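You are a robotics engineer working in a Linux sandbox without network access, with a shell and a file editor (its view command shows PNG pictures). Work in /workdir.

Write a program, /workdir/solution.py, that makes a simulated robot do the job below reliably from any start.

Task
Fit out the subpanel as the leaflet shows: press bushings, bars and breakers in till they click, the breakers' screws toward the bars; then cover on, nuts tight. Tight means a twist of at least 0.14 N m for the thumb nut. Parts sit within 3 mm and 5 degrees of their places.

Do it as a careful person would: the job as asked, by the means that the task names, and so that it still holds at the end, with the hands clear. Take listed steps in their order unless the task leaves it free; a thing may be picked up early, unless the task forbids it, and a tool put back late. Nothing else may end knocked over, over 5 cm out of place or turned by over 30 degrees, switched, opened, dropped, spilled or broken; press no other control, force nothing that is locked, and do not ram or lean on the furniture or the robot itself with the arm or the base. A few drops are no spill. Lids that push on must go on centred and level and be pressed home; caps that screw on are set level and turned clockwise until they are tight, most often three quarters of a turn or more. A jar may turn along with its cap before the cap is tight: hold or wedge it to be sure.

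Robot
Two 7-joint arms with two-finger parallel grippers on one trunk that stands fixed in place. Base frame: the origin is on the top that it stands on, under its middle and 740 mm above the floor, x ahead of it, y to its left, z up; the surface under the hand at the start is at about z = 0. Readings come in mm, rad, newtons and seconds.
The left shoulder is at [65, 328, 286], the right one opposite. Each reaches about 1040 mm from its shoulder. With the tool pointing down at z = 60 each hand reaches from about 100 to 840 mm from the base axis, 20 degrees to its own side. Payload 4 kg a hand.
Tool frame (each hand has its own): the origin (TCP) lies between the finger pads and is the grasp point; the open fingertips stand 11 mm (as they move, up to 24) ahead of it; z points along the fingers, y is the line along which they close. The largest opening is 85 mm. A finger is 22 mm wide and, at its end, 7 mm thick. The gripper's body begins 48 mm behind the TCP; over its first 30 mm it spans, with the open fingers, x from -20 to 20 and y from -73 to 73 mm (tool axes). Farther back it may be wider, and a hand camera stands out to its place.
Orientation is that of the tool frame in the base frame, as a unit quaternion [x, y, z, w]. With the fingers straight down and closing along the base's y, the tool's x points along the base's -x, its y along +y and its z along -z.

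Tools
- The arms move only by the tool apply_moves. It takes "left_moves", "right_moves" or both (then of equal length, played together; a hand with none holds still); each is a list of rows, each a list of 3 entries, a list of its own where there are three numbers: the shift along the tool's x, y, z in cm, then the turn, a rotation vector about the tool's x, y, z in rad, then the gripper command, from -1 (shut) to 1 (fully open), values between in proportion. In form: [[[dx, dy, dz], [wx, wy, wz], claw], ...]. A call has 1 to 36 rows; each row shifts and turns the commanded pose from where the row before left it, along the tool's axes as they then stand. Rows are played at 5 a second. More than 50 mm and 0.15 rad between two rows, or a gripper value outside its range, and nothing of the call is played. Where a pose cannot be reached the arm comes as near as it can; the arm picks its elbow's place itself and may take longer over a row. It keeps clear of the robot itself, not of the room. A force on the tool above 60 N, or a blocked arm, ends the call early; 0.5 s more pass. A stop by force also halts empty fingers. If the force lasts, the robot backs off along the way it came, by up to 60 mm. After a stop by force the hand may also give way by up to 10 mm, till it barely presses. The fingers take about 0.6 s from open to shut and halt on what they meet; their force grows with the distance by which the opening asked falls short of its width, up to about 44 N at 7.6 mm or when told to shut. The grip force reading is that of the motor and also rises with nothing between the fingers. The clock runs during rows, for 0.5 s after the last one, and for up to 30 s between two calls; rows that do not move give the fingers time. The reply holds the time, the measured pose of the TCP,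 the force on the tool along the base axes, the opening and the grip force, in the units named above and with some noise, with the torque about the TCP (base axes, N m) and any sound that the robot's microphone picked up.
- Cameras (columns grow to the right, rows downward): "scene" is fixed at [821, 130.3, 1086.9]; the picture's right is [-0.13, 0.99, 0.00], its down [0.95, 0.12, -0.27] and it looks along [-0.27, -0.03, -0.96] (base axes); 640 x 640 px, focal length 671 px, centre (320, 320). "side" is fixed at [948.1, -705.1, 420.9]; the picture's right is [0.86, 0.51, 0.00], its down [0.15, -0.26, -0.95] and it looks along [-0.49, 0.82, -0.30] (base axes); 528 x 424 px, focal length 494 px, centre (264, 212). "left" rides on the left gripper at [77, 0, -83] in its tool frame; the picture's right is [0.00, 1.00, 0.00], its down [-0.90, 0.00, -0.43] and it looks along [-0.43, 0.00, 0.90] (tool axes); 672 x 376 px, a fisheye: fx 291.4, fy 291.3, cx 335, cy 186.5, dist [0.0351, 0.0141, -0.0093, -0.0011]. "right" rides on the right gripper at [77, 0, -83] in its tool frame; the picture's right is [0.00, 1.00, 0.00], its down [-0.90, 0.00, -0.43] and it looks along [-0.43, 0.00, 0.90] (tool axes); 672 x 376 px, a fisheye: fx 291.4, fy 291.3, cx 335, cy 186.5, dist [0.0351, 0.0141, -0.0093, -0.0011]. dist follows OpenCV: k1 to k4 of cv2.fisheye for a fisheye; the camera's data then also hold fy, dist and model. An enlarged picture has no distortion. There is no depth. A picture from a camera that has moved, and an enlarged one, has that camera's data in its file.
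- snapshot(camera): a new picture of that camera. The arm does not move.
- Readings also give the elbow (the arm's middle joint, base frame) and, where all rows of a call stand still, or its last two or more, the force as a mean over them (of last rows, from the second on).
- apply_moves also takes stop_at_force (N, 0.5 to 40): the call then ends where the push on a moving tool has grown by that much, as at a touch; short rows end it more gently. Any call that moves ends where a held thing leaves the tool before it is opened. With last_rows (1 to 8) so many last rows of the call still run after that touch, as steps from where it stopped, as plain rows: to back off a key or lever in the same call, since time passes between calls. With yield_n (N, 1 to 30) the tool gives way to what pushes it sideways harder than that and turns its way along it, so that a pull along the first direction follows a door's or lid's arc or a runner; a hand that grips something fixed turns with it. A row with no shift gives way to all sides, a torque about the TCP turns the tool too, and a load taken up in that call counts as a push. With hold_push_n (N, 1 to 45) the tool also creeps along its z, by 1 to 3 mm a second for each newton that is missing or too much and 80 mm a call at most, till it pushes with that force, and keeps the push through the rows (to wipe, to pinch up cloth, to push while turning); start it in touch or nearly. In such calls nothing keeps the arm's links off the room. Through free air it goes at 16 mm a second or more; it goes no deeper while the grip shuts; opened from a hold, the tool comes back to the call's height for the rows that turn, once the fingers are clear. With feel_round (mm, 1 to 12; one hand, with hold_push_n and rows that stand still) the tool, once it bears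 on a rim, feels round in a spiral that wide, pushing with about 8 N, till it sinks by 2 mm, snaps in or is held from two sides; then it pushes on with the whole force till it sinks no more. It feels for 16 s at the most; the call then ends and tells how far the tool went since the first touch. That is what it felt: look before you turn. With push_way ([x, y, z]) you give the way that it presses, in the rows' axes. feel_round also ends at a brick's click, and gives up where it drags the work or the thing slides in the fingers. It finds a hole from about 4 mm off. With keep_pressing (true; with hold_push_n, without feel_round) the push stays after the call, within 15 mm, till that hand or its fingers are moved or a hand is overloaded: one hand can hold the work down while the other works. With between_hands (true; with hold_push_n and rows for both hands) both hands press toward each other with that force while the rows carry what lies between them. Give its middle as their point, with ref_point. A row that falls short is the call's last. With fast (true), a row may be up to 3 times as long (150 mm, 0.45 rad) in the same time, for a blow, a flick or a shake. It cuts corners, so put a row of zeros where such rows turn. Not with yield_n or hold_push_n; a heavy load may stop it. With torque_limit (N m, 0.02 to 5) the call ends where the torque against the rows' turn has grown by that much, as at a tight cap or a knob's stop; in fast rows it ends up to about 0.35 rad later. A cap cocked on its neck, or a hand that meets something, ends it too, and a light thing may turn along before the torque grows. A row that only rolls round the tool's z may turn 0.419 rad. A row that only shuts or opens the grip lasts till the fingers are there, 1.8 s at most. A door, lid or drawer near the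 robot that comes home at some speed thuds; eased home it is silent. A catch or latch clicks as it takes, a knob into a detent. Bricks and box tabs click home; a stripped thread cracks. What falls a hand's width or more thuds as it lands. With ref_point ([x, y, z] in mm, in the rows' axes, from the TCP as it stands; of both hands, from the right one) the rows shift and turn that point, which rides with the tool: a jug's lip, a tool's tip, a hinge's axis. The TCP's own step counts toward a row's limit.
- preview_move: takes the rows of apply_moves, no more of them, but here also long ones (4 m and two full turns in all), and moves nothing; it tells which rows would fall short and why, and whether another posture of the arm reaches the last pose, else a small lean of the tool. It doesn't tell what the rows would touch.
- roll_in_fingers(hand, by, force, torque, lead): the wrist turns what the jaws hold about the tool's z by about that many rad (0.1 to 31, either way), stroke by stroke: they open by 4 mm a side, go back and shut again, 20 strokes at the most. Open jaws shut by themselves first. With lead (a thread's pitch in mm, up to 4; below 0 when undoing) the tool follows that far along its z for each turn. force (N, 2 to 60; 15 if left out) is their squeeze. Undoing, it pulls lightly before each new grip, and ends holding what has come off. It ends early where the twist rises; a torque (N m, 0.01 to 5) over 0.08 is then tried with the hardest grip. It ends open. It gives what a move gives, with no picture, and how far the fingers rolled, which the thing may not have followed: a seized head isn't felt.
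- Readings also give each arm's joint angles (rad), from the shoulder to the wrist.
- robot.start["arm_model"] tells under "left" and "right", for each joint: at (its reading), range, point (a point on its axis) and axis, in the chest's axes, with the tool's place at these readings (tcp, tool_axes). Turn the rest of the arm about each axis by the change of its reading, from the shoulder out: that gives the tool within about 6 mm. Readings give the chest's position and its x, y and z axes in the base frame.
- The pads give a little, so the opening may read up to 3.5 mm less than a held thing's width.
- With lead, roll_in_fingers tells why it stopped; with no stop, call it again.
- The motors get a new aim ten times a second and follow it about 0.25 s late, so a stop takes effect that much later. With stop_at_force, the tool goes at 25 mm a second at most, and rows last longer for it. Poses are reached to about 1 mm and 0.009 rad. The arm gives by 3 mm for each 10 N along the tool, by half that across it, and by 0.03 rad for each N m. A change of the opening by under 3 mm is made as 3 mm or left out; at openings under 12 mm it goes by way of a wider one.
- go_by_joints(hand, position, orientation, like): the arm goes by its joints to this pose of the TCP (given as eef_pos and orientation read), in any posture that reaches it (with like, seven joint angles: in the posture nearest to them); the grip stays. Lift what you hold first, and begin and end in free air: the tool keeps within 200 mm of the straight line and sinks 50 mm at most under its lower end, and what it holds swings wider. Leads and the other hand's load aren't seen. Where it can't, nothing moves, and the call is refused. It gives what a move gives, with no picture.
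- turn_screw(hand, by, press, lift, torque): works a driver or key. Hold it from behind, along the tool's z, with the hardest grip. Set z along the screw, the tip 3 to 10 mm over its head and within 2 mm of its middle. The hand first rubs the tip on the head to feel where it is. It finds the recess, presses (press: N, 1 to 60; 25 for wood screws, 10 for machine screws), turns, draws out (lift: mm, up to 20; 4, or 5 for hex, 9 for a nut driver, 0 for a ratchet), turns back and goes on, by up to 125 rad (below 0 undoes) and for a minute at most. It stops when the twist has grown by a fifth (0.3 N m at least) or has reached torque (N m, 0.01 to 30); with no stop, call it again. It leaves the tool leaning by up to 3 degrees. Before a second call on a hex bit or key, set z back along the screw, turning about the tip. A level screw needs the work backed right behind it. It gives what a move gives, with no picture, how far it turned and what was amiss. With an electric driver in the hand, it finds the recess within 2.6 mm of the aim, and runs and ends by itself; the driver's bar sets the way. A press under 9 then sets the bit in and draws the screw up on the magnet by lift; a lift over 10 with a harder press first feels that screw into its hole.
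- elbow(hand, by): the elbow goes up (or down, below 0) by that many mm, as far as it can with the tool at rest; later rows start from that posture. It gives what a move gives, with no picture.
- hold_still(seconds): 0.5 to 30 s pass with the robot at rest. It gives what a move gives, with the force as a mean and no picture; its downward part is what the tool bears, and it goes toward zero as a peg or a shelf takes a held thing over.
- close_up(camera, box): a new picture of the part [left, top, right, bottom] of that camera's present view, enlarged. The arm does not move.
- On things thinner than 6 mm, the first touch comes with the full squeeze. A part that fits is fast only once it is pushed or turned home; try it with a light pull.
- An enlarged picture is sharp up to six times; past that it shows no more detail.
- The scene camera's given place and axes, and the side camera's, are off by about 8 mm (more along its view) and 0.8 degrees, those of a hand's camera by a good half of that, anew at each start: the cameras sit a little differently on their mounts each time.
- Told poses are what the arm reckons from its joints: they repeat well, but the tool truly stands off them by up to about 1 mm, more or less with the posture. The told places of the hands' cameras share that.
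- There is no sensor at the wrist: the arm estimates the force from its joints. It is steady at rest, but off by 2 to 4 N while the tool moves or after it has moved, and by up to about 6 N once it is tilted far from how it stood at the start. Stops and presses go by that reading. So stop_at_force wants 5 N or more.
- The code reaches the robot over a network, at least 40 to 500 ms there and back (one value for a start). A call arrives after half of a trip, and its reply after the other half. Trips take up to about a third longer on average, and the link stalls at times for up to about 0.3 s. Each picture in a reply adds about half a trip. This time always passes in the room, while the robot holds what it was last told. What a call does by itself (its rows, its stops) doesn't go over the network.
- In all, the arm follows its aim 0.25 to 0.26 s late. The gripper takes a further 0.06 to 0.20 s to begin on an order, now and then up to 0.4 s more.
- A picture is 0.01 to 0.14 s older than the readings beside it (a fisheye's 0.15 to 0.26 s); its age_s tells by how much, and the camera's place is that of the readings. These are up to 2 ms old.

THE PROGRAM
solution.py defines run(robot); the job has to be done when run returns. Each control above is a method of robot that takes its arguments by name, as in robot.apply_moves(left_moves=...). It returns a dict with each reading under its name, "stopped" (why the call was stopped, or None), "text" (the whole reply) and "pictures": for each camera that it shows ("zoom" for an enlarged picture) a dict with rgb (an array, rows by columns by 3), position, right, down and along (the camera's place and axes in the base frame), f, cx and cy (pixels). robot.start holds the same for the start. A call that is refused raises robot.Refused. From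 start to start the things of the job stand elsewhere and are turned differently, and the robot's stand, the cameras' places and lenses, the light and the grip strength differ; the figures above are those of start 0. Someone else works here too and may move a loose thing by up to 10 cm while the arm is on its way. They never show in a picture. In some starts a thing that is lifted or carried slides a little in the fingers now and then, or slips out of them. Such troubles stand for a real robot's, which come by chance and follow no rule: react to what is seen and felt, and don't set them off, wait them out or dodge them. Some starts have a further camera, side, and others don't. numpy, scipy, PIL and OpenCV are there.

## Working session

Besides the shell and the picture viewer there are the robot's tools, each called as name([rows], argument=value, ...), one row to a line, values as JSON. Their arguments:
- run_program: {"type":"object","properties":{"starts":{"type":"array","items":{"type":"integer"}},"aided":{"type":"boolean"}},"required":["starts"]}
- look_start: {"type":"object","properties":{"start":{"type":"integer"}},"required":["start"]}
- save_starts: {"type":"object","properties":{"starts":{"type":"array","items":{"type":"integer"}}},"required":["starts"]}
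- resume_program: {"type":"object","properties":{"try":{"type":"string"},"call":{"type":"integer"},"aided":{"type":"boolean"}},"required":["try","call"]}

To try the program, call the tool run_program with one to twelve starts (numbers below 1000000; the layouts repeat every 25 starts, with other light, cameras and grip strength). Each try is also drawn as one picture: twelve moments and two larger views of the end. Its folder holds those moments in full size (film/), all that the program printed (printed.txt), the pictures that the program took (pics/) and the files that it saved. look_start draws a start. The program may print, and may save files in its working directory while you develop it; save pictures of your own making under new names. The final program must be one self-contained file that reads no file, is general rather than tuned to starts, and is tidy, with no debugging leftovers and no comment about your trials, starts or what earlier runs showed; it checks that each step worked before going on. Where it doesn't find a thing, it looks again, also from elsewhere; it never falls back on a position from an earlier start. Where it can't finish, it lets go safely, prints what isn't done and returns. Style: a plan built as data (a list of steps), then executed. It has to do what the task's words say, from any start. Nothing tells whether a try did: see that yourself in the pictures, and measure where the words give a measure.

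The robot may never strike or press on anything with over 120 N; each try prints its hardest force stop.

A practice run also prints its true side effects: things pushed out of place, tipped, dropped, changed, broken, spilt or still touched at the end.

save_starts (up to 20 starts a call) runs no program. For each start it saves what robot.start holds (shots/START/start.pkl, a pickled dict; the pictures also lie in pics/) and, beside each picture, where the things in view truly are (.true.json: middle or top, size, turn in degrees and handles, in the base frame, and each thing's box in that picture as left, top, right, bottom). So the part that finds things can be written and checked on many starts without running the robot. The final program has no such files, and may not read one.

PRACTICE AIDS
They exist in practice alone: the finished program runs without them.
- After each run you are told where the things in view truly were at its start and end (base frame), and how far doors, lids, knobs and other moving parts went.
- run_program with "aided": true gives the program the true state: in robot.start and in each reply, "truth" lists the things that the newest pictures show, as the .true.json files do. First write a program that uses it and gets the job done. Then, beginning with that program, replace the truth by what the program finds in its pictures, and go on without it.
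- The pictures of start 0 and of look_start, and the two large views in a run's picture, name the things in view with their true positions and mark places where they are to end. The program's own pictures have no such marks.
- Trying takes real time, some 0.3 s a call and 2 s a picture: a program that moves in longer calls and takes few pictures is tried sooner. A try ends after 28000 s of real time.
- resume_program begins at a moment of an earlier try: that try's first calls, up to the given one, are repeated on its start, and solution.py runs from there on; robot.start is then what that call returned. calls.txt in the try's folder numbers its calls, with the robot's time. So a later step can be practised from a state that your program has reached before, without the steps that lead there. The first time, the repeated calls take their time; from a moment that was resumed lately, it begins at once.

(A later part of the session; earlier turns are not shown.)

```bash
cd /workdir/dev; cat src/c_vision.py src/e_cameras.py
```

```text
# ---------------------------------------------------------------- fitting shapes to pictures

WINDOW = 45.0


def told_frame(picture):
    return pose(picture["position"], turn(turn_of(np.c_[picture["right"], picture["down"], picture["along"]])))


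class View:
    """One pinhole picture.  `mounts` holds the correction of each camera's told place."""

    def __init__(self, camera, picture, mounts, screens=()):
        self.camera, self.mounts, self.screens = camera, mounts, list(screens)
        self.told = told_frame(picture)
        self.focal, self.centre = float(picture["f"]), np.array([picture["cx"], picture["cy"]], float) - 0.5
        self.rgb = picture["rgb"]
        self.size = np.array(self.rgb.shape[1::-1])
        self.tones = cv2.GaussianBlur(np.log(self.rgb.astype(np.float32) + 40), (0, 0), 0.8)
        self.brightness = np.log(np.percentile(self.rgb[::4, ::4].mean(2), 70) + 10)
        self.unexplained = np.ones(self.rgb.shape[:2], np.uint8)

    @property
    def frame(self):
        return self.told @ self.mounts[self.camera]

    def project(self, points):
        local = carry(inverse(self.frame), points)
        depth = np.maximum(local[..., 2], 1.0)
        return self.centre + self.focal * local[..., :2] / depth[..., None], depth

    def pass_over(self, things):
        """Keeps searches from being drawn to the edges of these things."""
        self.unexplained[:] = 1
        for shape, frame, _ in things:
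            pixels, depth = self.project(carry(frame, shape.corners))
            if depth.min() > 20:
                hull = cv2.convexHull(np.round(pixels).astype(np.int32))
                cv2.fillConvexPoly(self.unexplained, hull, 0)
                cv2.polylines(self.unexplained, [hull], True, 0, int(4 * self.focal / depth.mean()) + 1)

    def shows(self, points, others=(), border=4):
        pixels, _ = self.project(points)
        seen = ((pixels > border) & (pixels < self.size - 1 - border)).all(1)
        eye = self.frame[:3, 3]
        for shape, frame, margin in self.screens + list(others):
            index = np.flatnonzero(seen)
            seen[index] = ~shape.hides(frame, eye, points[index], margin)
        return seen


def sample(image, pixels):
    grid = pixels.reshape(len(pixels), -1, 2).astype(np.float32)
    values = cv2.remap(image, grid, None, cv2.INTER_LINEAR, borderMode=cv2.BORDER_REPLICATE)
    return values.reshape(pixels.shape[:-1] + image.shape[2:])


def visible_edges(view, shape, frame, others=()):
    """Indices of the edge samples that the view can show."""
    index = shape.edges_seen_from(carry(inverse(frame), view.frame[:3, 3]))
    return index[view.shows(carry(frame, shape.points[index]), others)]


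def match_edges(view, shape, frame, index, reach):
    """Looks across each sample for the picture's edge, `reach` mm at most to either side.

    Gives the points, the direction in which each is measured, its offset in mm and its strength.
    """
    points = carry(frame, shape.points[index])
    pixels, depth = view.project(points)
    along = unit(view.project(points + 0.1 * shape.tangents[index] @ frame[:3, :3].T)[0] - pixels)
    across = along[:, ::-1] * [-1, 1]
    scale = view.focal / np.median(depth)
    span = max(reach * scale, 1.5)
    steps = np.arange(-int(span) - 3, int(span) + 4)
    width = max(1.0, 0.7 * scale) * np.array([-1, 0, 1])
    grid = (pixels[:, None, None] + steps[:, None, None] * across[:, None, None]
            + width[:, None] * along[:, None, None])
    profile = sample(view.tones, grid).mean(2)
    slope = np.linalg.norm(profile[:, 2:] - profile[:, :-2], axis=2)
    before, middle, after = slope[:, :-2], slope[:, 1:-1], slope[:, 2:]
    offsets = steps[2:-2] + np.clip((after - before) / (4 * middle - 2 * after - 2 * before + 1e-6), -0.5, 0.5)
    strength = np.where((middle >= before) & (middle > after), middle ** 2 / (middle ** 2 + 0.08 ** 2), 0)
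    best = np.arange(len(index)), (strength * np.exp(-2 * (offsets / span) ** 2)).argmax(1)
    local = np.c_[across, -(across * (pixels - view.centre)).sum(1) / view.focal]
    return points, local @ view.frame[:3, :3].T, offsets[best] * depth / view.focal, strength[best]


def weights(offsets, strength, reach):
    return strength / (1 + (offsets / (0.4 * reach)) ** 2) ** 2


def nudged(frame, pivot, step):
    return pose(pivot + step[:3]) @ spin(step[3:]) @ pose(-pivot) @ frame


def fit(shape, frame, view, reaches, spread, others=(), expected=None, axes=np.eye(3)):
    """Moves the shape onto the picture's edges.

    `spread` tells how far it may stray from the expected frame, in three shifts and three turns along `axes`.
    """
    expected = frame if expected is None else expected
    basis = np.kron(np.eye(2), axes)
    prior = basis @ np.diag(1 / np.square(spread)) @ basis.T
    for count, reach in enumerate(reaches):
        if count % 3 == 0:
            index = visible_edges(view, shape, frame, others)
        pivot = carry(frame, shape.middle)
        normal = prior.copy()
        pull = prior @ np.r_[carry(expected, shape.middle) - pivot, cv2.Rodrigues(expected[:3, :3] @ frame[:3, :3].T)[0].ravel()]
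        if len(index) > 3:
            points, ways, offsets, strength = match_edges(view, shape, frame, index, reach)
            rates = np.c_[ways, np.cross(points - pivot, ways)]
            weighted = rates * weights(offsets, strength, reach)[:, None] / (0.4 + 0.3 * reach) ** 2
            normal += weighted.T @ rates
            pull += weighted.T @ offsets
        frame = nudged(frame, pivot, np.linalg.solve(normal, pull))
    return frame


def agreement(shape, frame, view, others=(), reach=1.5):
    """The share of the visible edge samples that lie on edges of the picture, and their number.

    Samples on the silhouette count double.
    """
    index = visible_edges(view, shape, frame, others)
    if len(index) <= 3:
        return 0.0, 0
    _, _, offsets, strength = match_edges(view, shape, frame, index, reach)
    sight = carry(inverse(frame), view.frame[:3, 3]) - shape.points[index]
    weight = 1 + ((shape.left[index] * sight).sum(1) * (shape.right[index] * sight).sum(1) < 0)
    return weight @ (strength * np.exp(-(1.5 * offsets / reach) ** 2)) / (weight.sum() + 4), len(index)


def edge_maps(view, plane, half, cell):
    """How much each cell of a square in the plane looks like an edge, for twelve directions."""
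    steps = np.arange(-half, half + 1) * cell
    grid = np.stack([*np.meshgrid(steps, steps), np.zeros((len(steps), len(steps)))], -1)
    pixels, depth = view.project(carry(plane, grid))
    blurred = cv2.GaussianBlur(view.tones, (0, 0), max(0.3, 0.4 * cell * view.focal / depth[half, half]))
    flat = sample(blurred, pixels)
    dx, dy = cv2.Sobel(flat, -1, 1, 0, scale=0.25), cv2.Sobel(flat, -1, 0, 1, scale=0.25)
    xx, yy, xy = (dx * dx).sum(2), (dy * dy).sum(2), (dx * dy).sum(2)
    total = xx + yy + 1e-9
    inside = ((pixels > 1) & (pixels < view.size - 2)).all(2)
    strength = total / (total + 0.12 ** 2) * inside * sample(view.unexplained, pixels)
    maps = [strength * ((xx * s * s + yy * c * c - 2 * xy * s * c) / total) ** 5
            for s, c in zip(np.sin(np.arange(12) * np.pi / 12), np.cos(np.arange(12) * np.pi / 12))]
    return [(50 * (each + cv2.dilate(each, np.ones((3, 3))))).astype(np.uint16) for each in maps]


def search(view, shape, guesses, plane, reach, cell, count):
    """Slides each guessed frame over the plane, `reach` mm each way; gives the frames that match best."""
    eye, half, margin = carry(inverse(plane), view.frame[:3, 3]), int(reach / cell), int(1.5 * shape.radius / cell) + 3
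    maps, side, peaks = edge_maps(view, plane, half + margin, cell), 2 * half + 1, []
    window = np.ones((2 * min(6, int(0.2 * shape.radius / cell) + 1) + 1,) * 2)

    def flattened(points):
        return (eye + (points - eye) * (eye[2] / (eye[2] - points[:, 2:])))[:, :2] / cell

    for guess in guesses:
        index, local = shape.edges_seen_from(carry(inverse(guess), view.frame[:3, 3])), inverse(plane) @ guess
        index = index[::len(index) // 130 + 1]
        spots = flattened(carry(local, shape.points[index]))
        ways = flattened(carry(local, shape.points[index] + shape.tangents[index])) - spots
        bins = np.round(np.arctan2(ways[:, 1], ways[:, 0]) * 12 / np.pi).astype(int) % 12
        score = np.zeros((side, side), np.uint16)
        for (x, y), way in zip(np.clip(np.round(spots).astype(int) + margin, 0, 2 * margin).tolist(), bins):
            score += maps[way][y:y + side, x:x + side]
        rows, columns = np.nonzero((score == cv2.dilate(score, window)) & (score > 5 * len(index)))
        for k in np.argsort(score[rows, columns])[:-count - 1:-1]:
            shift = plane[:3, :2] @ [columns[k] - half, rows[k] - half] * cell
            peaks.append((score[rows[k], columns[k]] / 100 / (len(index) + 8), shift, guess))
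    best = []
    for score, shift, guess in sorted(peaks, key=lambda peak: -peak[0])[:40 * count]:
        rivals = [other for _, moved, other in best if np.linalg.norm(moved - shift) < 0.4 * shape.radius]
        if len(best) < count and len(rivals) < 4 and all(gap(guess, other)[1] > 0.4 for other in rivals):
            best.append((score, shift, guess))
    return [(score, shifted(guess, shift)) for score, shift, guess in best]


@lru_cache(8)
def aspects(shape, is_round, distance):
    """How the shape's edges look from every side: the turn that shows that side, and the samples as complex numbers."""
    count = 16 if is_round else 340
    heights = np.cos((np.arange(count) + 0.5) * np.pi / count) if is_round else (np.arange(count) + 0.5) * 2 / count - 1
    found = []
    for number, height in enumerate(heights):
        way = turn(Z * 2.4 * number) @ [np.sqrt(1 - height ** 2), 0, height]
        axes, index = turn(swing_between(way, Z)), shape.edges_seen_from(shape.middle + distance * way)
        index = index[::len(index) // 80 + 1]
        ends = [(shape.points[index] + step * shape.tangents[index] - shape.middle) @ axes.T for step in (0, 1)]
        spots, ahead = (each[:, :2] @ [1, 1j] / (1 - each[:, 2] / distance) for each in ends)
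        found.append((axes, spots, ahead - spots))
    return found


def search_all_ways(view, shape, is_round, centre):
    """Tries every orientation within WINDOW of the centre; gives scores and frames."""
    eye, cell, margin = view.frame[:3, 3], shape.radius / 16, 21
    half, rolls = int(WINDOW / cell) + 2, np.exp(2j * np.pi * np.arange(32) / 32)[:, None]
    plane = pose(centre, turn(swing_between(Z, unit(eye - centre))))
    maps, side, peaks = np.array(edge_maps(view, plane, half + margin, cell), np.uint8), 2 * half + 1, []
    if maps.max(0)[margin // 2:-margin // 2, margin // 2:-margin // 2].sum() < 4000:
        return []
    patches = np.lib.stride_tricks.sliding_window_view(maps, (side, side), (1, 2))
    for axes, spots, ways in aspects(shape, is_round, round(np.linalg.norm(eye - centre) / 50) * 50):
        x, y = (np.clip(np.round(each / cell).astype(int) + margin, 0, 2 * margin) for each in ((spots * rolls).real, (spots * rolls).imag))
        scores = patches[np.round(np.angle(ways * rolls) * 12 / np.pi).astype(int) % 12, y, x].sum(1, dtype=np.uint16)
        best = scores.reshape(len(rolls), -1).max(1)
        for roll in np.argsort(best)[-8 if is_round else -2:]:
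            row, column = np.unravel_index(scores[roll].argmax(), (side, side))
            place = carry(plane, np.array([column - half, row - half, 0]) * cell)
            facing = turn(swing_between(plane[:3, 2], unit(eye - place))) @ plane[:3, :3] @ turn(Z * np.angle(rolls[roll, 0]))
            peaks.append((best[roll] / 100 / (len(spots) + 8), pose(place, facing @ axes) @ pose(-shape.middle)))
    return sorted(peaks, key=lambda peak: -peak[0])[:60]


def turned_about(shape, rest, place, step, span=2 * np.pi):
    """Frames that have the shape's middle over the place and its foot on it, turned step by step."""
    height = -((shape.corners - shape.middle) @ rest[2]).min()
    return [pose(place + Z * height, turn(Z * yaw) @ rest) @ pose(-shape.middle) for yaw in np.arange(0, span - 1e-6, step)]


def nearer_and_farther(view, shape, frame, offsets):
    sight = unit(carry(frame, shape.middle) - view.frame[:3, 3])
    return [shifted(frame, sight * offset) for offset in offsets]


def best_fit(shape, starts, view, reaches, spread, **options):
    """The best agreement and its frame, of the fits from several starts."""
    frames = [fit(shape, start, view, reaches, spread, **options) for start in starts]
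    scores = [agreement(shape, frame, view, options.get("others", ()), max(reaches[-1], 1.5))[0] for frame in frames]
    return max(scores), frames[np.argmax(scores)]


def sight_panel(view, rough):
    """The panel's frame as an uncalibrated picture shows it."""
    guesses = [frame for yaw in (-3, -1.5, 0, 1.5, 3)
               for frame in nearer_and_farther(view, PANEL.shape, rough @ spin(Z * yaw * DEG), (-16, -12, -8, -4, 0, 4, 8, 12, 16))]
    frame = search(view, PANEL.shape, guesses, shifted(rough, Z * 20), 45, 1.5, 1)[0][1]
    for offsets in ((-6, -3, 0, 3, 6), (-3, 0, 3)):
        score, frame = best_fit(PANEL.shape, nearer_and_farther(view, PANEL.shape, frame, offsets), view,
                                (6, 5, 4, 3, 3, 2, 2, 1.5, 1), (30, 30, 30, 0.02, 0.02, 0.1))
    return score, frame


def sight_pads(view, tool):
    """The tool's frame as an uncalibrated picture shows its open fingers."""
    view.screens = []
    guesses = nearer_and_farther(view, PADS, tool, np.arange(-12, 13, 2))
    plane = pose(carry(tool, PADS.middle), view.frame[:3, :3] @ FINGERS_DOWN)
    starts = [frame for _, frame in search(view, PADS, guesses, plane, 14, 0.7, 2)]
    return best_fit(PADS, starts, view, (2, 2, 1.5, 1, 1, 0.7, 0.7), (8, 8, 8, 0.01, 0.01, 0.01))


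def patch_tones(view, shape, frame, others=()):
    """Label, redness, blueness and brightness of each marked point that the view shows."""
    points, normals = carry(frame, shape.patches[:, :3]), shape.patches[:, 3:] @ frame[:3, :3].T
    eye = view.frame[:3, 3]
    seen = ((unit(eye - points) * normals).sum(1) > 0.25) & view.shows(points, [(shape, frame, 0.0), *others])
    if not seen.any():
        return shape.labels[seen], np.zeros((0, 3))
    red, green, blue = np.log(np.exp(sample(view.tones, view.project(points[seen])[0])) - 30).T
    return shape.labels[seen], np.c_[red - green, blue - green, (red + green + blue) / 3 - view.brightness]
# ---------------------------------------------------------------- the cameras

class Cameras:
    """Takes enlarged pictures of places in the room."""

    def __init__(self, rig):
        self.rig, self.lenses = rig, rig.robot.start["pictures"]
        self.mounts = {camera: np.eye(4) for camera in ("scene", *HANDS)}
        self.seats = {hand: inverse(rig.tool(hand)) @ told_frame(self.lenses[hand]) for hand in HANDS}

    def frame(self, camera):
        told = self.rig.tool(camera) @ self.seats[camera] if camera in HANDS else told_frame(self.lenses[camera])
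        return told @ self.mounts[camera]

    def pixels(self, camera, points):
        lens, local = self.lenses[camera], carry(inverse(self.frame(camera)), points)
        angle = np.arctan2(np.linalg.norm(local[:, :2], axis=1), local[:, 2])
        radius = np.tan(angle)
        if lens.get("model") == "fisheye":
            radius = angle * np.polyval([*lens["dist"][::-1], 1], angle ** 2)
        return [lens["cx"], lens["cy"]] + lens["f"] * radius[:, None] * unit(local[:, :2])

    def overview(self):
        return View("scene", self.rig.call("snapshot", camera="scene")["pictures"]["scene"], self.mounts)

    def look(self, camera, points):
        """A picture that just takes in the points, as far as the camera sees them."""
        size = np.array(self.lenses[camera]["rgb"].shape[1::-1])
        pixels = np.clip(self.pixels(camera, points), 0, size)
        half = np.clip(np.ptp(pixels, axis=0).max() / 2, size.max() / 12, size.min() / 2)
        centre = np.clip((pixels.min(0) + pixels.max(0)) / 2, half, size - half)
        reply = self.rig.call("close_up", camera=camera, box=[int(v) for v in np.r_[centre - half, centre + half]])
        screens = [(hand_shape(round(self.rig.width(hand)), hand != camera), self.rig.tool(hand), 2.0)
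                   for hand in HANDS]
        return View(camera, reply["pictures"]["zoom"], self.mounts, screens)

    def aim(self, hand, target, distance, yaw, lean):
        """The tool's frame that has the target in the middle of the hand's picture."""
        axes = turn(Z * yaw) @ turn(Y * lean) @ fingers_down(0 * Z, 0)[:3, :3]
        return pose(target - axes @ carry(self.seats[hand], distance * Z), axes)

    def align(self, hand, sightings, pads):
        """Sets the camera's mount so that its sightings of the panel and of its own fingers agree.

        A sighting is the camera's told frame and the frame seen from it; with the pads the tool's frame comes too.
        Gives the panel's frame.
        """
        def misfit(values):
            mount, panel = as_frame(values[:6]), sightings[0][1] @ as_frame(values[6:])
            errors = [as_six(inverse(panel) @ told @ mount @ inverse(told) @ seen) for told, seen in sightings]
            near = [carry(told @ mount @ inverse(told) @ seen, PADS.middle) - carry(tool, PADS.middle) for told, seen, tool in pads]
            return np.r_[np.ravel(errors / np.array([0.6, 0.6, 0.7, 0.004, 0.004, 0.003])), np.median(near, 0) / 0.2,
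                         values[:6] / [6, 6, 6, 0.01, 0.01, 0.01], panel[2, 3] - BOARD_TOP, panel[2, :2] / 0.002]

        solution = least_squares(misfit, np.zeros(12))
        if np.abs(solution.fun).max() > 6:
            raise Trouble(f"the {hand} camera's pictures of the panel disagree")
        self.mounts[hand] = as_frame(solution.x[:6])
        return sightings[0][1] @ as_frame(solution.x[6:])
```

```bash
cd /workdir/dev; cat src/f_finding.py src/g_world.py
```

```text
# ---------------------------------------------------------------- finding parts

HUES = {"red": (0, 0.5), "coral": (-33, 0.33), "orange": (-42, 0.45), "brass": (-75, 0.3),
        "green": (-152, 0.2), "blue": (132, 0.28)}
SHADES = {"black": (-3, -0.35), "grey": (-0.7, 0.2), "white": (0, 2), "silver": (-0.6, 2),
          "dull": (-3, -0.1)}
LEANS = [turn(16 * DEG * (np.cos(way) * X + np.sin(way) * Y)) for way in np.arange(8) * np.pi / 4]
FAMILIES = sorted({kind.shape: [other for other in KINDS.values() if other.shape is kind.shape]
                   for kind in KINDS.values()}.values(), key=lambda kinds: -kinds[0].shape.radius)


@dataclass(eq=False)
class Part:
    kind: Kind
    frame: np.ndarray
    score: float = 0.0

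    @property
    def middle(self):
        return carry(self.frame, self.kind.shape.middle)

    @property
    def corners(self):
        return carry(self.frame, self.kind.shape.corners)

    @property
    def blocks(self):
        return self.kind.shape.blocks(self.frame)

    @property
    def screen(self):
        return self.kind.shape, self.frame, 0.5

    def distance(self, other):
        return distances(self.blocks, other.blocks).min()

    def update(self, seen):
        self.kind, self.frame, self.score = seen.kind, seen.frame, seen.score

    def lies_on(self, seat, within):
        """Whether the part stands as it would on the seat, and no farther off than this."""
        distance, angle = min((gap(self.frame @ same, seat) for same in self.kind.symmetries), key=lambda each: each[1])
        return distance < within and angle < (12 if self.kind.round else 5) * DEG


def likeness(colour, tones):
    """How well each tone matches the colour, from 0 to 1."""
    chroma = np.hypot(tones[:, 0], tones[:, 1])
    if colour in HUES:
        hue, least = HUES[colour]
        off = np.angle((tones[:, 0] + 1j * tones[:, 1]) * np.exp(-1j * hue * DEG))
        return np.exp(-(off / (30 * DEG)) ** 4) / (1 + (0.75 * least / (chroma + 1e-6)) ** 6)
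    low, high = SHADES[colour]
    off = np.maximum(0, np.maximum(low - tones[:, 2], tones[:, 2] - high))
    return np.exp(-(off / 0.4) ** 2) / (1 + (chroma / 0.25) ** 6)


def judged(kinds, frame, view, others):
    """A part of each of the kinds, which share one shape, scored by its edges and its colours."""
    shape = kinds[0].shape
    edges, count = agreement(shape, frame, view, others, 1.5 * shape.grain)
    edges *= min(1, 2.5 * count / (1 + len(shape.edges_seen_from(carry(inverse(frame), view.frame[:3, 3])))))
    labels, tones = patch_tones(view, shape, frame, others)
    parts = []
    for kind in kinds:
        score = edges
        for label, colour in kind.colours.items():
            found = np.sort(likeness(colour, tones[labels == label]))
            match = (found[len(found) // 3:].sum() + 0.25) / (len(found) - len(found) // 3 + 0.3)
            score *= 1 - (0.15 if label == "metal" else 0.6) * (1 - match)
        parts.append(Part(kind, frame, score))
    return parts


def find_panel(view):
    """The panel's rough frame in a picture of the whole bench."""
    shape, centre = PANEL.shape, np.array([450, 0, BOARD_TOP])
    peaks = search(view, shape, turned_about(shape, UPRIGHT, centre, 4 * DEG), pose(centre + Z * 25), 300, 3, 6)
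    frames = [fit(shape, frame, view, (8, 6, 5, 4, 3, 3, 3), (30, 30, 0.1, 0.01, 0.01, 0.2)) for _, frame in peaks]
    return ranked(judged([PANEL], frame, view, [])[0] for frame in frames)[0].frame


def family(kind):
    return next(kinds for kinds in FAMILIES if kind in kinds)


def likeliest(parts, before):
    """The best of the parts, where one like the earlier sighting is given the benefit of the doubt."""
    return max(parts, key=lambda part: part.score * (1.2 if part.kind is before.kind else 1)
               * (1.1 if gap(part.frame, before.frame)[1] < 1 else 1))


def ranked(parts):
    return sorted(parts, key=lambda part: -part.score)


def distinct(parts, count):
    """The likeliest of the parts that lie in different places."""
    chosen = []
    for part in ranked(parts):
        if all(np.linalg.norm(part.middle - other.middle) > 0.6 * part.kind.shape.radius for other in chosen):
            chosen.append(part)
    return chosen[:count]


def levelled(kind, frame):
    """The frame tipped into the nearest of the kind's rests."""
    up = max((frame[:3, :3] @ rest[2] for rest, _ in kind.rests), key=lambda way: way[2])
    if kind.round and abs(frame[2, 2]) < 0.7:
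        up = unit(Z - frame[:3, 2] * frame[2, 2])
    middle = carry(frame, kind.shape.middle)
    return pose(middle, turn(swing_between(up, Z))) @ pose(-middle) @ frame


def clearance(kind, frame, floor):
    corners = carry(frame, kind.shape.corners)
    return (corners[:, 2] - floor(kind, corners)).min()


def grounded(kind, frame, view, floor):
    """The frame, slid along the line of sight until the thing rests on the floor."""
    sight = unit(carry(frame, kind.shape.middle) - view.frame[:3, 3])
    return shifted(frame, sight * clearance(kind, frame, floor) / -sight[2])


def polished(kinds, frame, view, floor, others, lean):
    """Parts of these kinds, fitted from the frame on; `lean` tells how freely they may tilt."""
    kind, shape, close = kinds[0], kinds[0].shape, view.camera in HANDS

    def fitted(start, reaches):
        rise = 8
        if not close or clearance(kind, start, floor) < 4:
            start, rise = grounded(kind, start, view, floor), 0.3
        return fit(shape, start, view, np.multiply(reaches, shape.grain), (10, 10, rise, lean, lean, 0.2), others)

    frame, parts = fitted(fitted(frame, (4, 4, 3)), (3, 3, 2)), []
    if kind.reversible and frame[2, 2] < -0.3:
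        frame = frame @ kind.flip
    for twin in [np.eye(4)] + [spin(Z * np.pi)] * ("metal" in kind.colours):
        parts += judged(kinds, fitted(frame @ twin, (2.5, 2, 1.5, 1.2)), view, others)
    for part in parts:
        part.score *= (1 - lean * (0.25 if close else 0.7)) * (0.85 if clearance(kind, part.frame, floor) > 4 else 1)
    return parts


def refined(kinds, rough, view, floor, others, reach=12):
    """Parts of these kinds that the view shows near a rough frame, the likeliest first."""
    kind, shape, close = kinds[0], kinds[0].shape, view.camera in HANDS
    middle, level = carry(rough, shape.middle), levelled(kind, rough)

    def starts(frame, tilts):
        yaws = (0,) if kind.round else np.array([-5, 0, 5]) * shape.grain / shape.radius
        turned = [pose(middle, tilt @ turn(Z * yaw)) @ pose(-middle) @ frame for tilt, yaw in product(tilts, yaws)]
        guesses = [moved for guess in turned for moved in nearer_and_farther(view, shape, guess, (-15, 0, 15) if close else (0,))]
        return [found for _, found in search(view, shape, guesses, pose(middle), reach, 1.5 * shape.grain, 1)]

    trials = [(frame, 0.002) for frame in starts(level, [UPRIGHT]) + [level] * close]
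    if kind.leans or gap(level, rough)[1] > 0.05:
        trials += [(frame, 0.15) for frame in starts(level, LEANS) + starts(rough, [UPRIGHT]) + [rough] * close]
    return ranked(part for frame, lean in trials for part in polished(kinds, frame, view, floor, others, lean))


def sightings(kinds, areas, floor, others, count):
    """Likely parts of these kinds, the likeliest first.  An area is a view, a frame on the board and a reach."""
    kind, shape, peaks = kinds[0], kinds[0].shape, []
    for view, centre, reach in areas:
        place = np.r_[centre[:2, 3], floor(kind, centre[:3, 3])]
        guesses = [frame for rest, span in kind.rests[:None if kind.leans else 1]
                   for frame in turned_about(shape, centre[:3, :3] @ rest, place, 6 * shape.grain / shape.radius, span)]
        plane = pose(carry(guesses[-1], shape.middle), centre[:3, :3])
        for score, frame in search(view, shape, guesses, plane, reach, 2 * shape.grain, count):
            peaks.append((score + max(part.score for part in judged(kinds, frame, view, others)), frame, view))
    chosen = []
    for _, frame, view in sorted(peaks, key=lambda peak: -peak[0]):
        middle = carry(frame, shape.middle)
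        near = [other for other, _ in chosen if np.linalg.norm(carry(other, shape.middle) - middle) < 0.5 * shape.radius]
        if len(chosen) < count and len(near) < 2 + kind.leans:
            chosen.append((frame, view))
    return ranked(part for frame, view in chosen for part in refined(kinds, frame, view, floor, others))


def tumbled(kinds, windows, floor, others, count):
    """Parts of these kinds that lie in any way at all, the likeliest first.  A window is a view and a point."""
    kind, shape = kinds[0], kinds[0].shape
    peaks = [(score, frame, view) for view, centre in windows for score, frame in search_all_ways(view, shape, kind.round, centre)]
    fitted = []
    for _, frame, view in sorted(peaks, key=lambda peak: -peak[0])[:12 * count]:
        spread = (10, 10, 8 if view.camera in HANDS else 1, 0.2, 0.2, 0.2)
        frame = fit(shape, frame, view, np.multiply((0.14, 0.1, 0.07), shape.radius), spread, others)
        fitted.append((max(part.score for part in judged(kinds, frame, view, others)), frame, view))
    chosen = []
    for _, frame, view in sorted(fitted, key=lambda each: -each[0]):
        if len(chosen) < count and all(gap(frame, other)[0] > 8 or gap(frame, other)[1] > 0.25 for other, _ in chosen):
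            chosen.append((frame, view))
    starts = [(start, view) for frame, view in chosen
              for start in [grounded(kind, frame, view, floor)] + [frame] * (view.camera in HANDS)]
    return ranked(part for frame, view in starts for part in polished(kinds, frame, view, floor, others, 0.15))


def slid(shape, guesses, view, reach, count):
    """The guesses, slid across the line of sight to where they match best."""
    plane = pose(carry(guesses[0], shape.middle), view.frame[:3, :3] @ FINGERS_DOWN)
    return [frame for _, frame in search(view, shape, guesses, plane, reach, 0.8 * shape.grain ** 3, count)]


def in_fingers(expected, tool, pads, view, own):
    """The part as the view shows it between the pads, where it may have slid and swivelled."""
    kind, shape = expected.kind, expected.kind.shape
    angles = (0, -0.1, 0.1, -0.2, 0.2, -0.35, 0.35)
    guesses = [nudged(expected.frame, pads, np.r_[0 * Z, tool[:3, 1] * angle]) for angle in angles]
    side = 0.7 if own else 3
    spread = (5, side, 4, 0.02 * side, 0.15 if kind.leans and kind.small else 0.04, 0.02 * side)
    starts = guesses[:3] + [frame for guess in guesses for frame in slid(shape, [guess], view, 12, 2)]
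    _, frame = best_fit(shape, starts, view, (3, 3, 2, 2, 1.5, 1, 0.8), spread, expected=expected.frame, axes=tool[:3, :3])
    twins = [frame]
    if "metal" in kind.colours:
        twins.append(fit(shape, frame @ spin(Z * np.pi), view, (1.5, 1), spread, axes=tool[:3, :3]))
    return likeliest([part for twin in twins for part in judged(family(kind), twin, view, [])], expected)


def near_seat(kind, seat, view, others):
    """The part as the view shows it on or beside its seat."""
    starts = [seat] + slid(kind.shape, [seat], view, 12, 2)
    _, frame = best_fit(kind.shape, starts, view, (3, 3, 2, 2, 1.5, 1), (5, 5, 2, 0.05, 0.05, 0.05), others=others, expected=seat)
    return judged([kind], frame, view, others)[0]
# ---------------------------------------------------------------- what is known of the bench

TILE = 118.0
NEAR_TILES = list(product((-270, -50, 170, 390), (-155, 70)))
TILES = list(product((-490, -270, -50, 170, 390, 610), (-155, 70, 295)))
SURE, LIKELY, FAINT = 0.55, 0.46, 0.33


class World:
    """The panel, the parts that are in it and the things that lie about.

    leads: parts that may be there; ghosts: places where a part was believed to be and was not.
    """

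    def __init__(self, rig, cameras):
        self.rig, self.cameras = rig, cameras
        self.bench = self.panel = None
        self.loose, self.leads, self.ghosts, self.seats = [], [], [], []
        self.lifted, self.pictures = set(), {}
        stand = Shape(1e3).block(-65, 65, -65, 65, 0, 900)
        for x, y, _ in (arm.shoulder for arm in rig.arms.values()):
            stand.block(x - 50, x + 50, y - 50, y + 50, 0, 190)
        self.stand = stand.done().blocks(np.eye(4))

    def things(self, without=None):
        seated = [Part(kind, self.panel @ seat) for kind, seat in self.seats]
        return [Part(PANEL, self.panel)] + seated + [part for part in self.loose if part is not without]

    def screens(self, without=None):
        return [thing.screen for thing in self.things(without)]

    def obstacles(self, without=None):
        """Blocks round everything; the bench is set a little lower, since fingertips work close above it."""
        if self.bench is None:
            return np.r_[self.stand, BENCH.blocks(pose(Z * 280))]
        blocks = [self.stand, BENCH.blocks(shifted(self.bench, -Z * 1.5))]
        for thing in self.things(without):
            blocks.append(thing.blocks)
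            blocks[-1][:, 3:6] += 12 * (thing.kind is LEAFLET)
        return np.concatenate(blocks)

    def over_panel(self, points):
        x, y, _ = carry(inverse(self.panel), points).T
        return (np.abs(x) < 122) & (np.abs(y) < 97)

    def floor(self, kind, points):
        """The height at which a thing of this kind would lie at each of the points."""
        x, y, _ = carry(inverse(self.bench), points).T
        covered = any(seated is COVER for seated, _ in self.seats)
        within = RIM + 2 if covered else RIM if kind is COVER else np.where(np.abs(y) < 38, SLOT_FLOOR, FLOOR)
        heights = BOARD_TOP + np.where(self.over_panel(points), within, 12 * (kind is COVER))
        return heights * ((np.abs(x) < 356) & (np.abs(y + 50) < 166) & (kind is not LEAFLET))

    def fallen(self, kind, frame, score):
        return Part(kind, shifted(frame, -Z * clearance(kind, frame, self.floor)), score)

    def missing(self, kind):
        return kind.count - sum(thing.kind is kind for thing in self.things())

    def belief(self, part):
        """The part's score, less at places that have misled before, and nothing within another thing."""
        if part.kind is not LEAFLET and any(part.distance(thing) < -8 for thing in self.things()):
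            return 0.0
        return part.score * 0.8 ** sum(np.linalg.norm(part.middle - ghost) < 15 for ghost in self.ghosts)

    def admit(self, parts, least):
        """Takes on those of the parts that are still missing and likely enough; tells whether there were any."""
        before = len(self.loose)
        for part in ranked(parts):
            if part.score > least and self.missing(part.kind) > 0 and self.belief(part) > least:
                self.loose.append(part)
        return len(self.loose) > before

    def doubt(self, part):
        self.loose.remove(part)
        self.leads.append(part)

    def mask(self, view, kind):
        """Keeps searches off known things; the panel is searched only for what may have dropped into it."""
        view.pass_over(self.screens()[kind in self.lifted:] + [(edge, self.bench, 0) for edge in BENCH_EDGES])
        return view

    # ---- with the scene camera; the arms must be out of its way

    def scene(self, kind, x, y):
        """A picture of one tile of the bench; large things need the whole view."""
        key = (x, y) if kind.small else None
        if key not in self.pictures:
            corners = carry(self.bench, rectangle(x, x, y, y, 20, -TILE - 47))
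            self.pictures[key] = self.cameras.look("scene", corners) if key else self.cameras.overview()
        return self.pictures[key]

    def survey(self):
        """Brings the list of loose things up to date; what is not seen clearly becomes a lead."""
        self.pictures = {}
        for part in [part for part in self.loose if not self.still_there(part)]:
            self.doubt(part)
        for last, kinds in product((False, True), FAMILIES):
            kinds = [kind for kind in kinds if self.missing(kind) > 0]
            if kinds:
                areas = [(self.mask(self.scene(kinds[0], x, y), None), self.bench @ pose((x, y, 0)), TILE)
                         for x, y in (NEAR_TILES if kinds[0].small else TILES)]
                found = sightings(kinds, areas, self.floor, self.screens(), 4 + 3 * sum(map(self.missing, kinds)))
                self.admit(found, FAINT if last and not kinds[0].clamps else SURE)
                self.leads += found * last

    def still_there(self, part):
        place, shape, screens = carry(inverse(self.bench), part.middle)[:2], part.kind.shape, self.screens(part)
        view = self.scene(part.kind, *min(TILES, key=lambda centre: np.abs(place - centre).max()))
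        if view.shows(part.corners + Z * 3, screens).mean() < 0.25:
            return True
        reaches = np.multiply((4, 3, 2, 2, 1.5), shape.grain)
        frame = fit(shape, part.frame, view, reaches, (4, 4, 0.5, 0.02, 0.02, 0.05), screens)
        seen = judged([part.kind], frame, view, screens)[0]
        return seen.score > 0.3 and np.linalg.norm(seen.middle - part.middle) < 3 * shape.grain

    # ---- where to look for a missing part

    def promising(self, kind, parts):
        parts = [part for part in parts if part.kind is kind and part.score > 0.25 and self.belief(part) > 0.25]
        return distinct(parts, self.missing(kind) + 2)

    def leads_to(self, kind):
        return self.promising(kind, self.leads)

    def hints(self, kind):
        """What the scene camera shows that could be such a part, however it lies."""
        self.pictures = {}
        return self.promising(kind, [part for x, y in TILES for part in self.spotted(
            kind, self.scene(kind, x, y), carry(self.bench, (x, y, 0)))])

    def everywhere(self, kind):
        """Parts that it may have been taken for, and then places all over the bench, the panel first."""
        lookalikes = [part for part in self.loose if part.kind is not kind and part.kind in family(kind)]
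        for part in lookalikes:
            self.loose.remove(part)
            yield part
        places = [(x, y) for x, y in product((-60, 60), (-45, 45))] + sorted(TILES, key=np.linalg.norm)
        for x, y in places:
            yield self.fallen(kind, self.bench @ pose((x, y, 0)), 0.0)

    def spotted(self, kind, view, place):
        """Parts of this kind that the view shows within a tile round the place, however they lie."""
        spots = place + np.array(list(product((-75, 0, 75), (-75, 0, 75), [0]))) @ self.bench[:3, :3].T
        spots[:, 2] = self.floor(kind, spots) + 0.45 * kind.shape.radius
        screens, view = self.screens(), self.mask(view, kind)
        found = sightings([kind], [(view, pose(spot, self.bench[:3, :3]), WINDOW) for spot in spots], self.floor, screens, 4)
        return found + tumbled([kind], [(view, spot) for spot in spots if kind.small], self.floor, screens, 6)

    # ---- with a hand's camera

    def close_view(self, hand, part):
        return self.cameras.look(hand, ball(part.middle, part.kind.shape.radius + 45))

    def recognised(self, view, rough):
        """The likeliest part that the view shows at a rough sighting, however it lies."""
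        kinds, screens = family(rough.kind), self.screens(rough)
        view.pass_over(screens[1:])
        found = refined(kinds, rough.frame, view, self.floor, screens, 14)
        if found[0].score < SURE and rough.kind.small:
            found += tumbled(kinds, [(view, rough.middle)], self.floor, screens, 10)
        return likeliest(found, rough)

    def discover(self, hand, lead):
        """Looks for a part at the lead, or else all round it; gives what was seen."""
        found = [self.recognised(self.close_view(hand, lead), lead)] if lead.score else []
        if not self.admit(found, SURE):
            view = self.cameras.look(hand, ball(lead.middle, TILE + 30))
            for rough in self.promising(lead.kind, self.spotted(lead.kind, view, lead.middle)):
                found.append(self.recognised(self.close_view(hand, rough), rough))
            self.admit(found, SURE)
        return found

    def inspect(self, hand, target):
        """Measures the target and its neighbours."""
        view = self.close_view(hand, target)
        seen = self.recognised(view, target)
        if seen.score < FAINT:
            self.doubt(target)
            self.ghosts.append(target.middle)
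            raise Trouble(f"the {target.kind.name} is not where it was seen")
        target.update(seen)
        for part in self.loose:
            if part is not target and part.kind.leans and part.kind.small and part.distance(target) < 28:
                view.pass_over([])
                seen = likeliest(refined(family(part.kind), part.frame, view, self.floor, self.screens(part), 6), part)
                if seen.score > 0.5:
                    part.update(seen)

    def measured(self, view, shape, frame, screens, spread):
        starts = [frame @ pose(step) for step in (0 * Z, *ball(0 * Z, 2.5)[[0, 1, 3, 4]])]
        return best_fit(shape, starts, view, (4, 3, 3, 2, 1.5, 1.5, 1, 1), spread, expected=frame, others=screens)

    def measure_panel(self, hand, held=()):
        """Sets the panel's frame to what this hand's camera shows."""
        view = self.cameras.look(hand, carry(self.panel, PANEL.shape.corners))
        score, frame = self.measured(view, PANEL.shape, self.panel, [*self.screens()[1:], *held],
                                     (5, 5, 2, 0.003, 0.003, 0.02))
        if score < 0.45:
            raise Trouble("the panel is not seen clearly")
        self.panel = frame

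    def measure_stud(self, hand, place, held):
        """Sets the panel's frame by the cover that lies on it, and then by the stud at this place."""
        lid, foot = pose(Z * RIM), pose(place)
        view = self.cameras.look(hand, ball(carry(self.panel, place), 90))
        score, cover = self.measured(view, COVER.shape, self.panel @ lid, held, (3, 3, 1, 0.003, 0.003, 0.01))
        if score < 0.3:
            raise Trouble("the cover is not seen clearly")
        panel = cover @ inverse(lid)
        view = self.cameras.look(hand, ball(carry(panel, place), 25))
        stud = fit(STUD, panel @ foot, view, (1.5, 1.2, 1, 0.8, 0.8), (0.8, 0.8, 0.1, 0.001, 0.001, 0.001), held)
        self.panel = stud @ inverse(foot)
```

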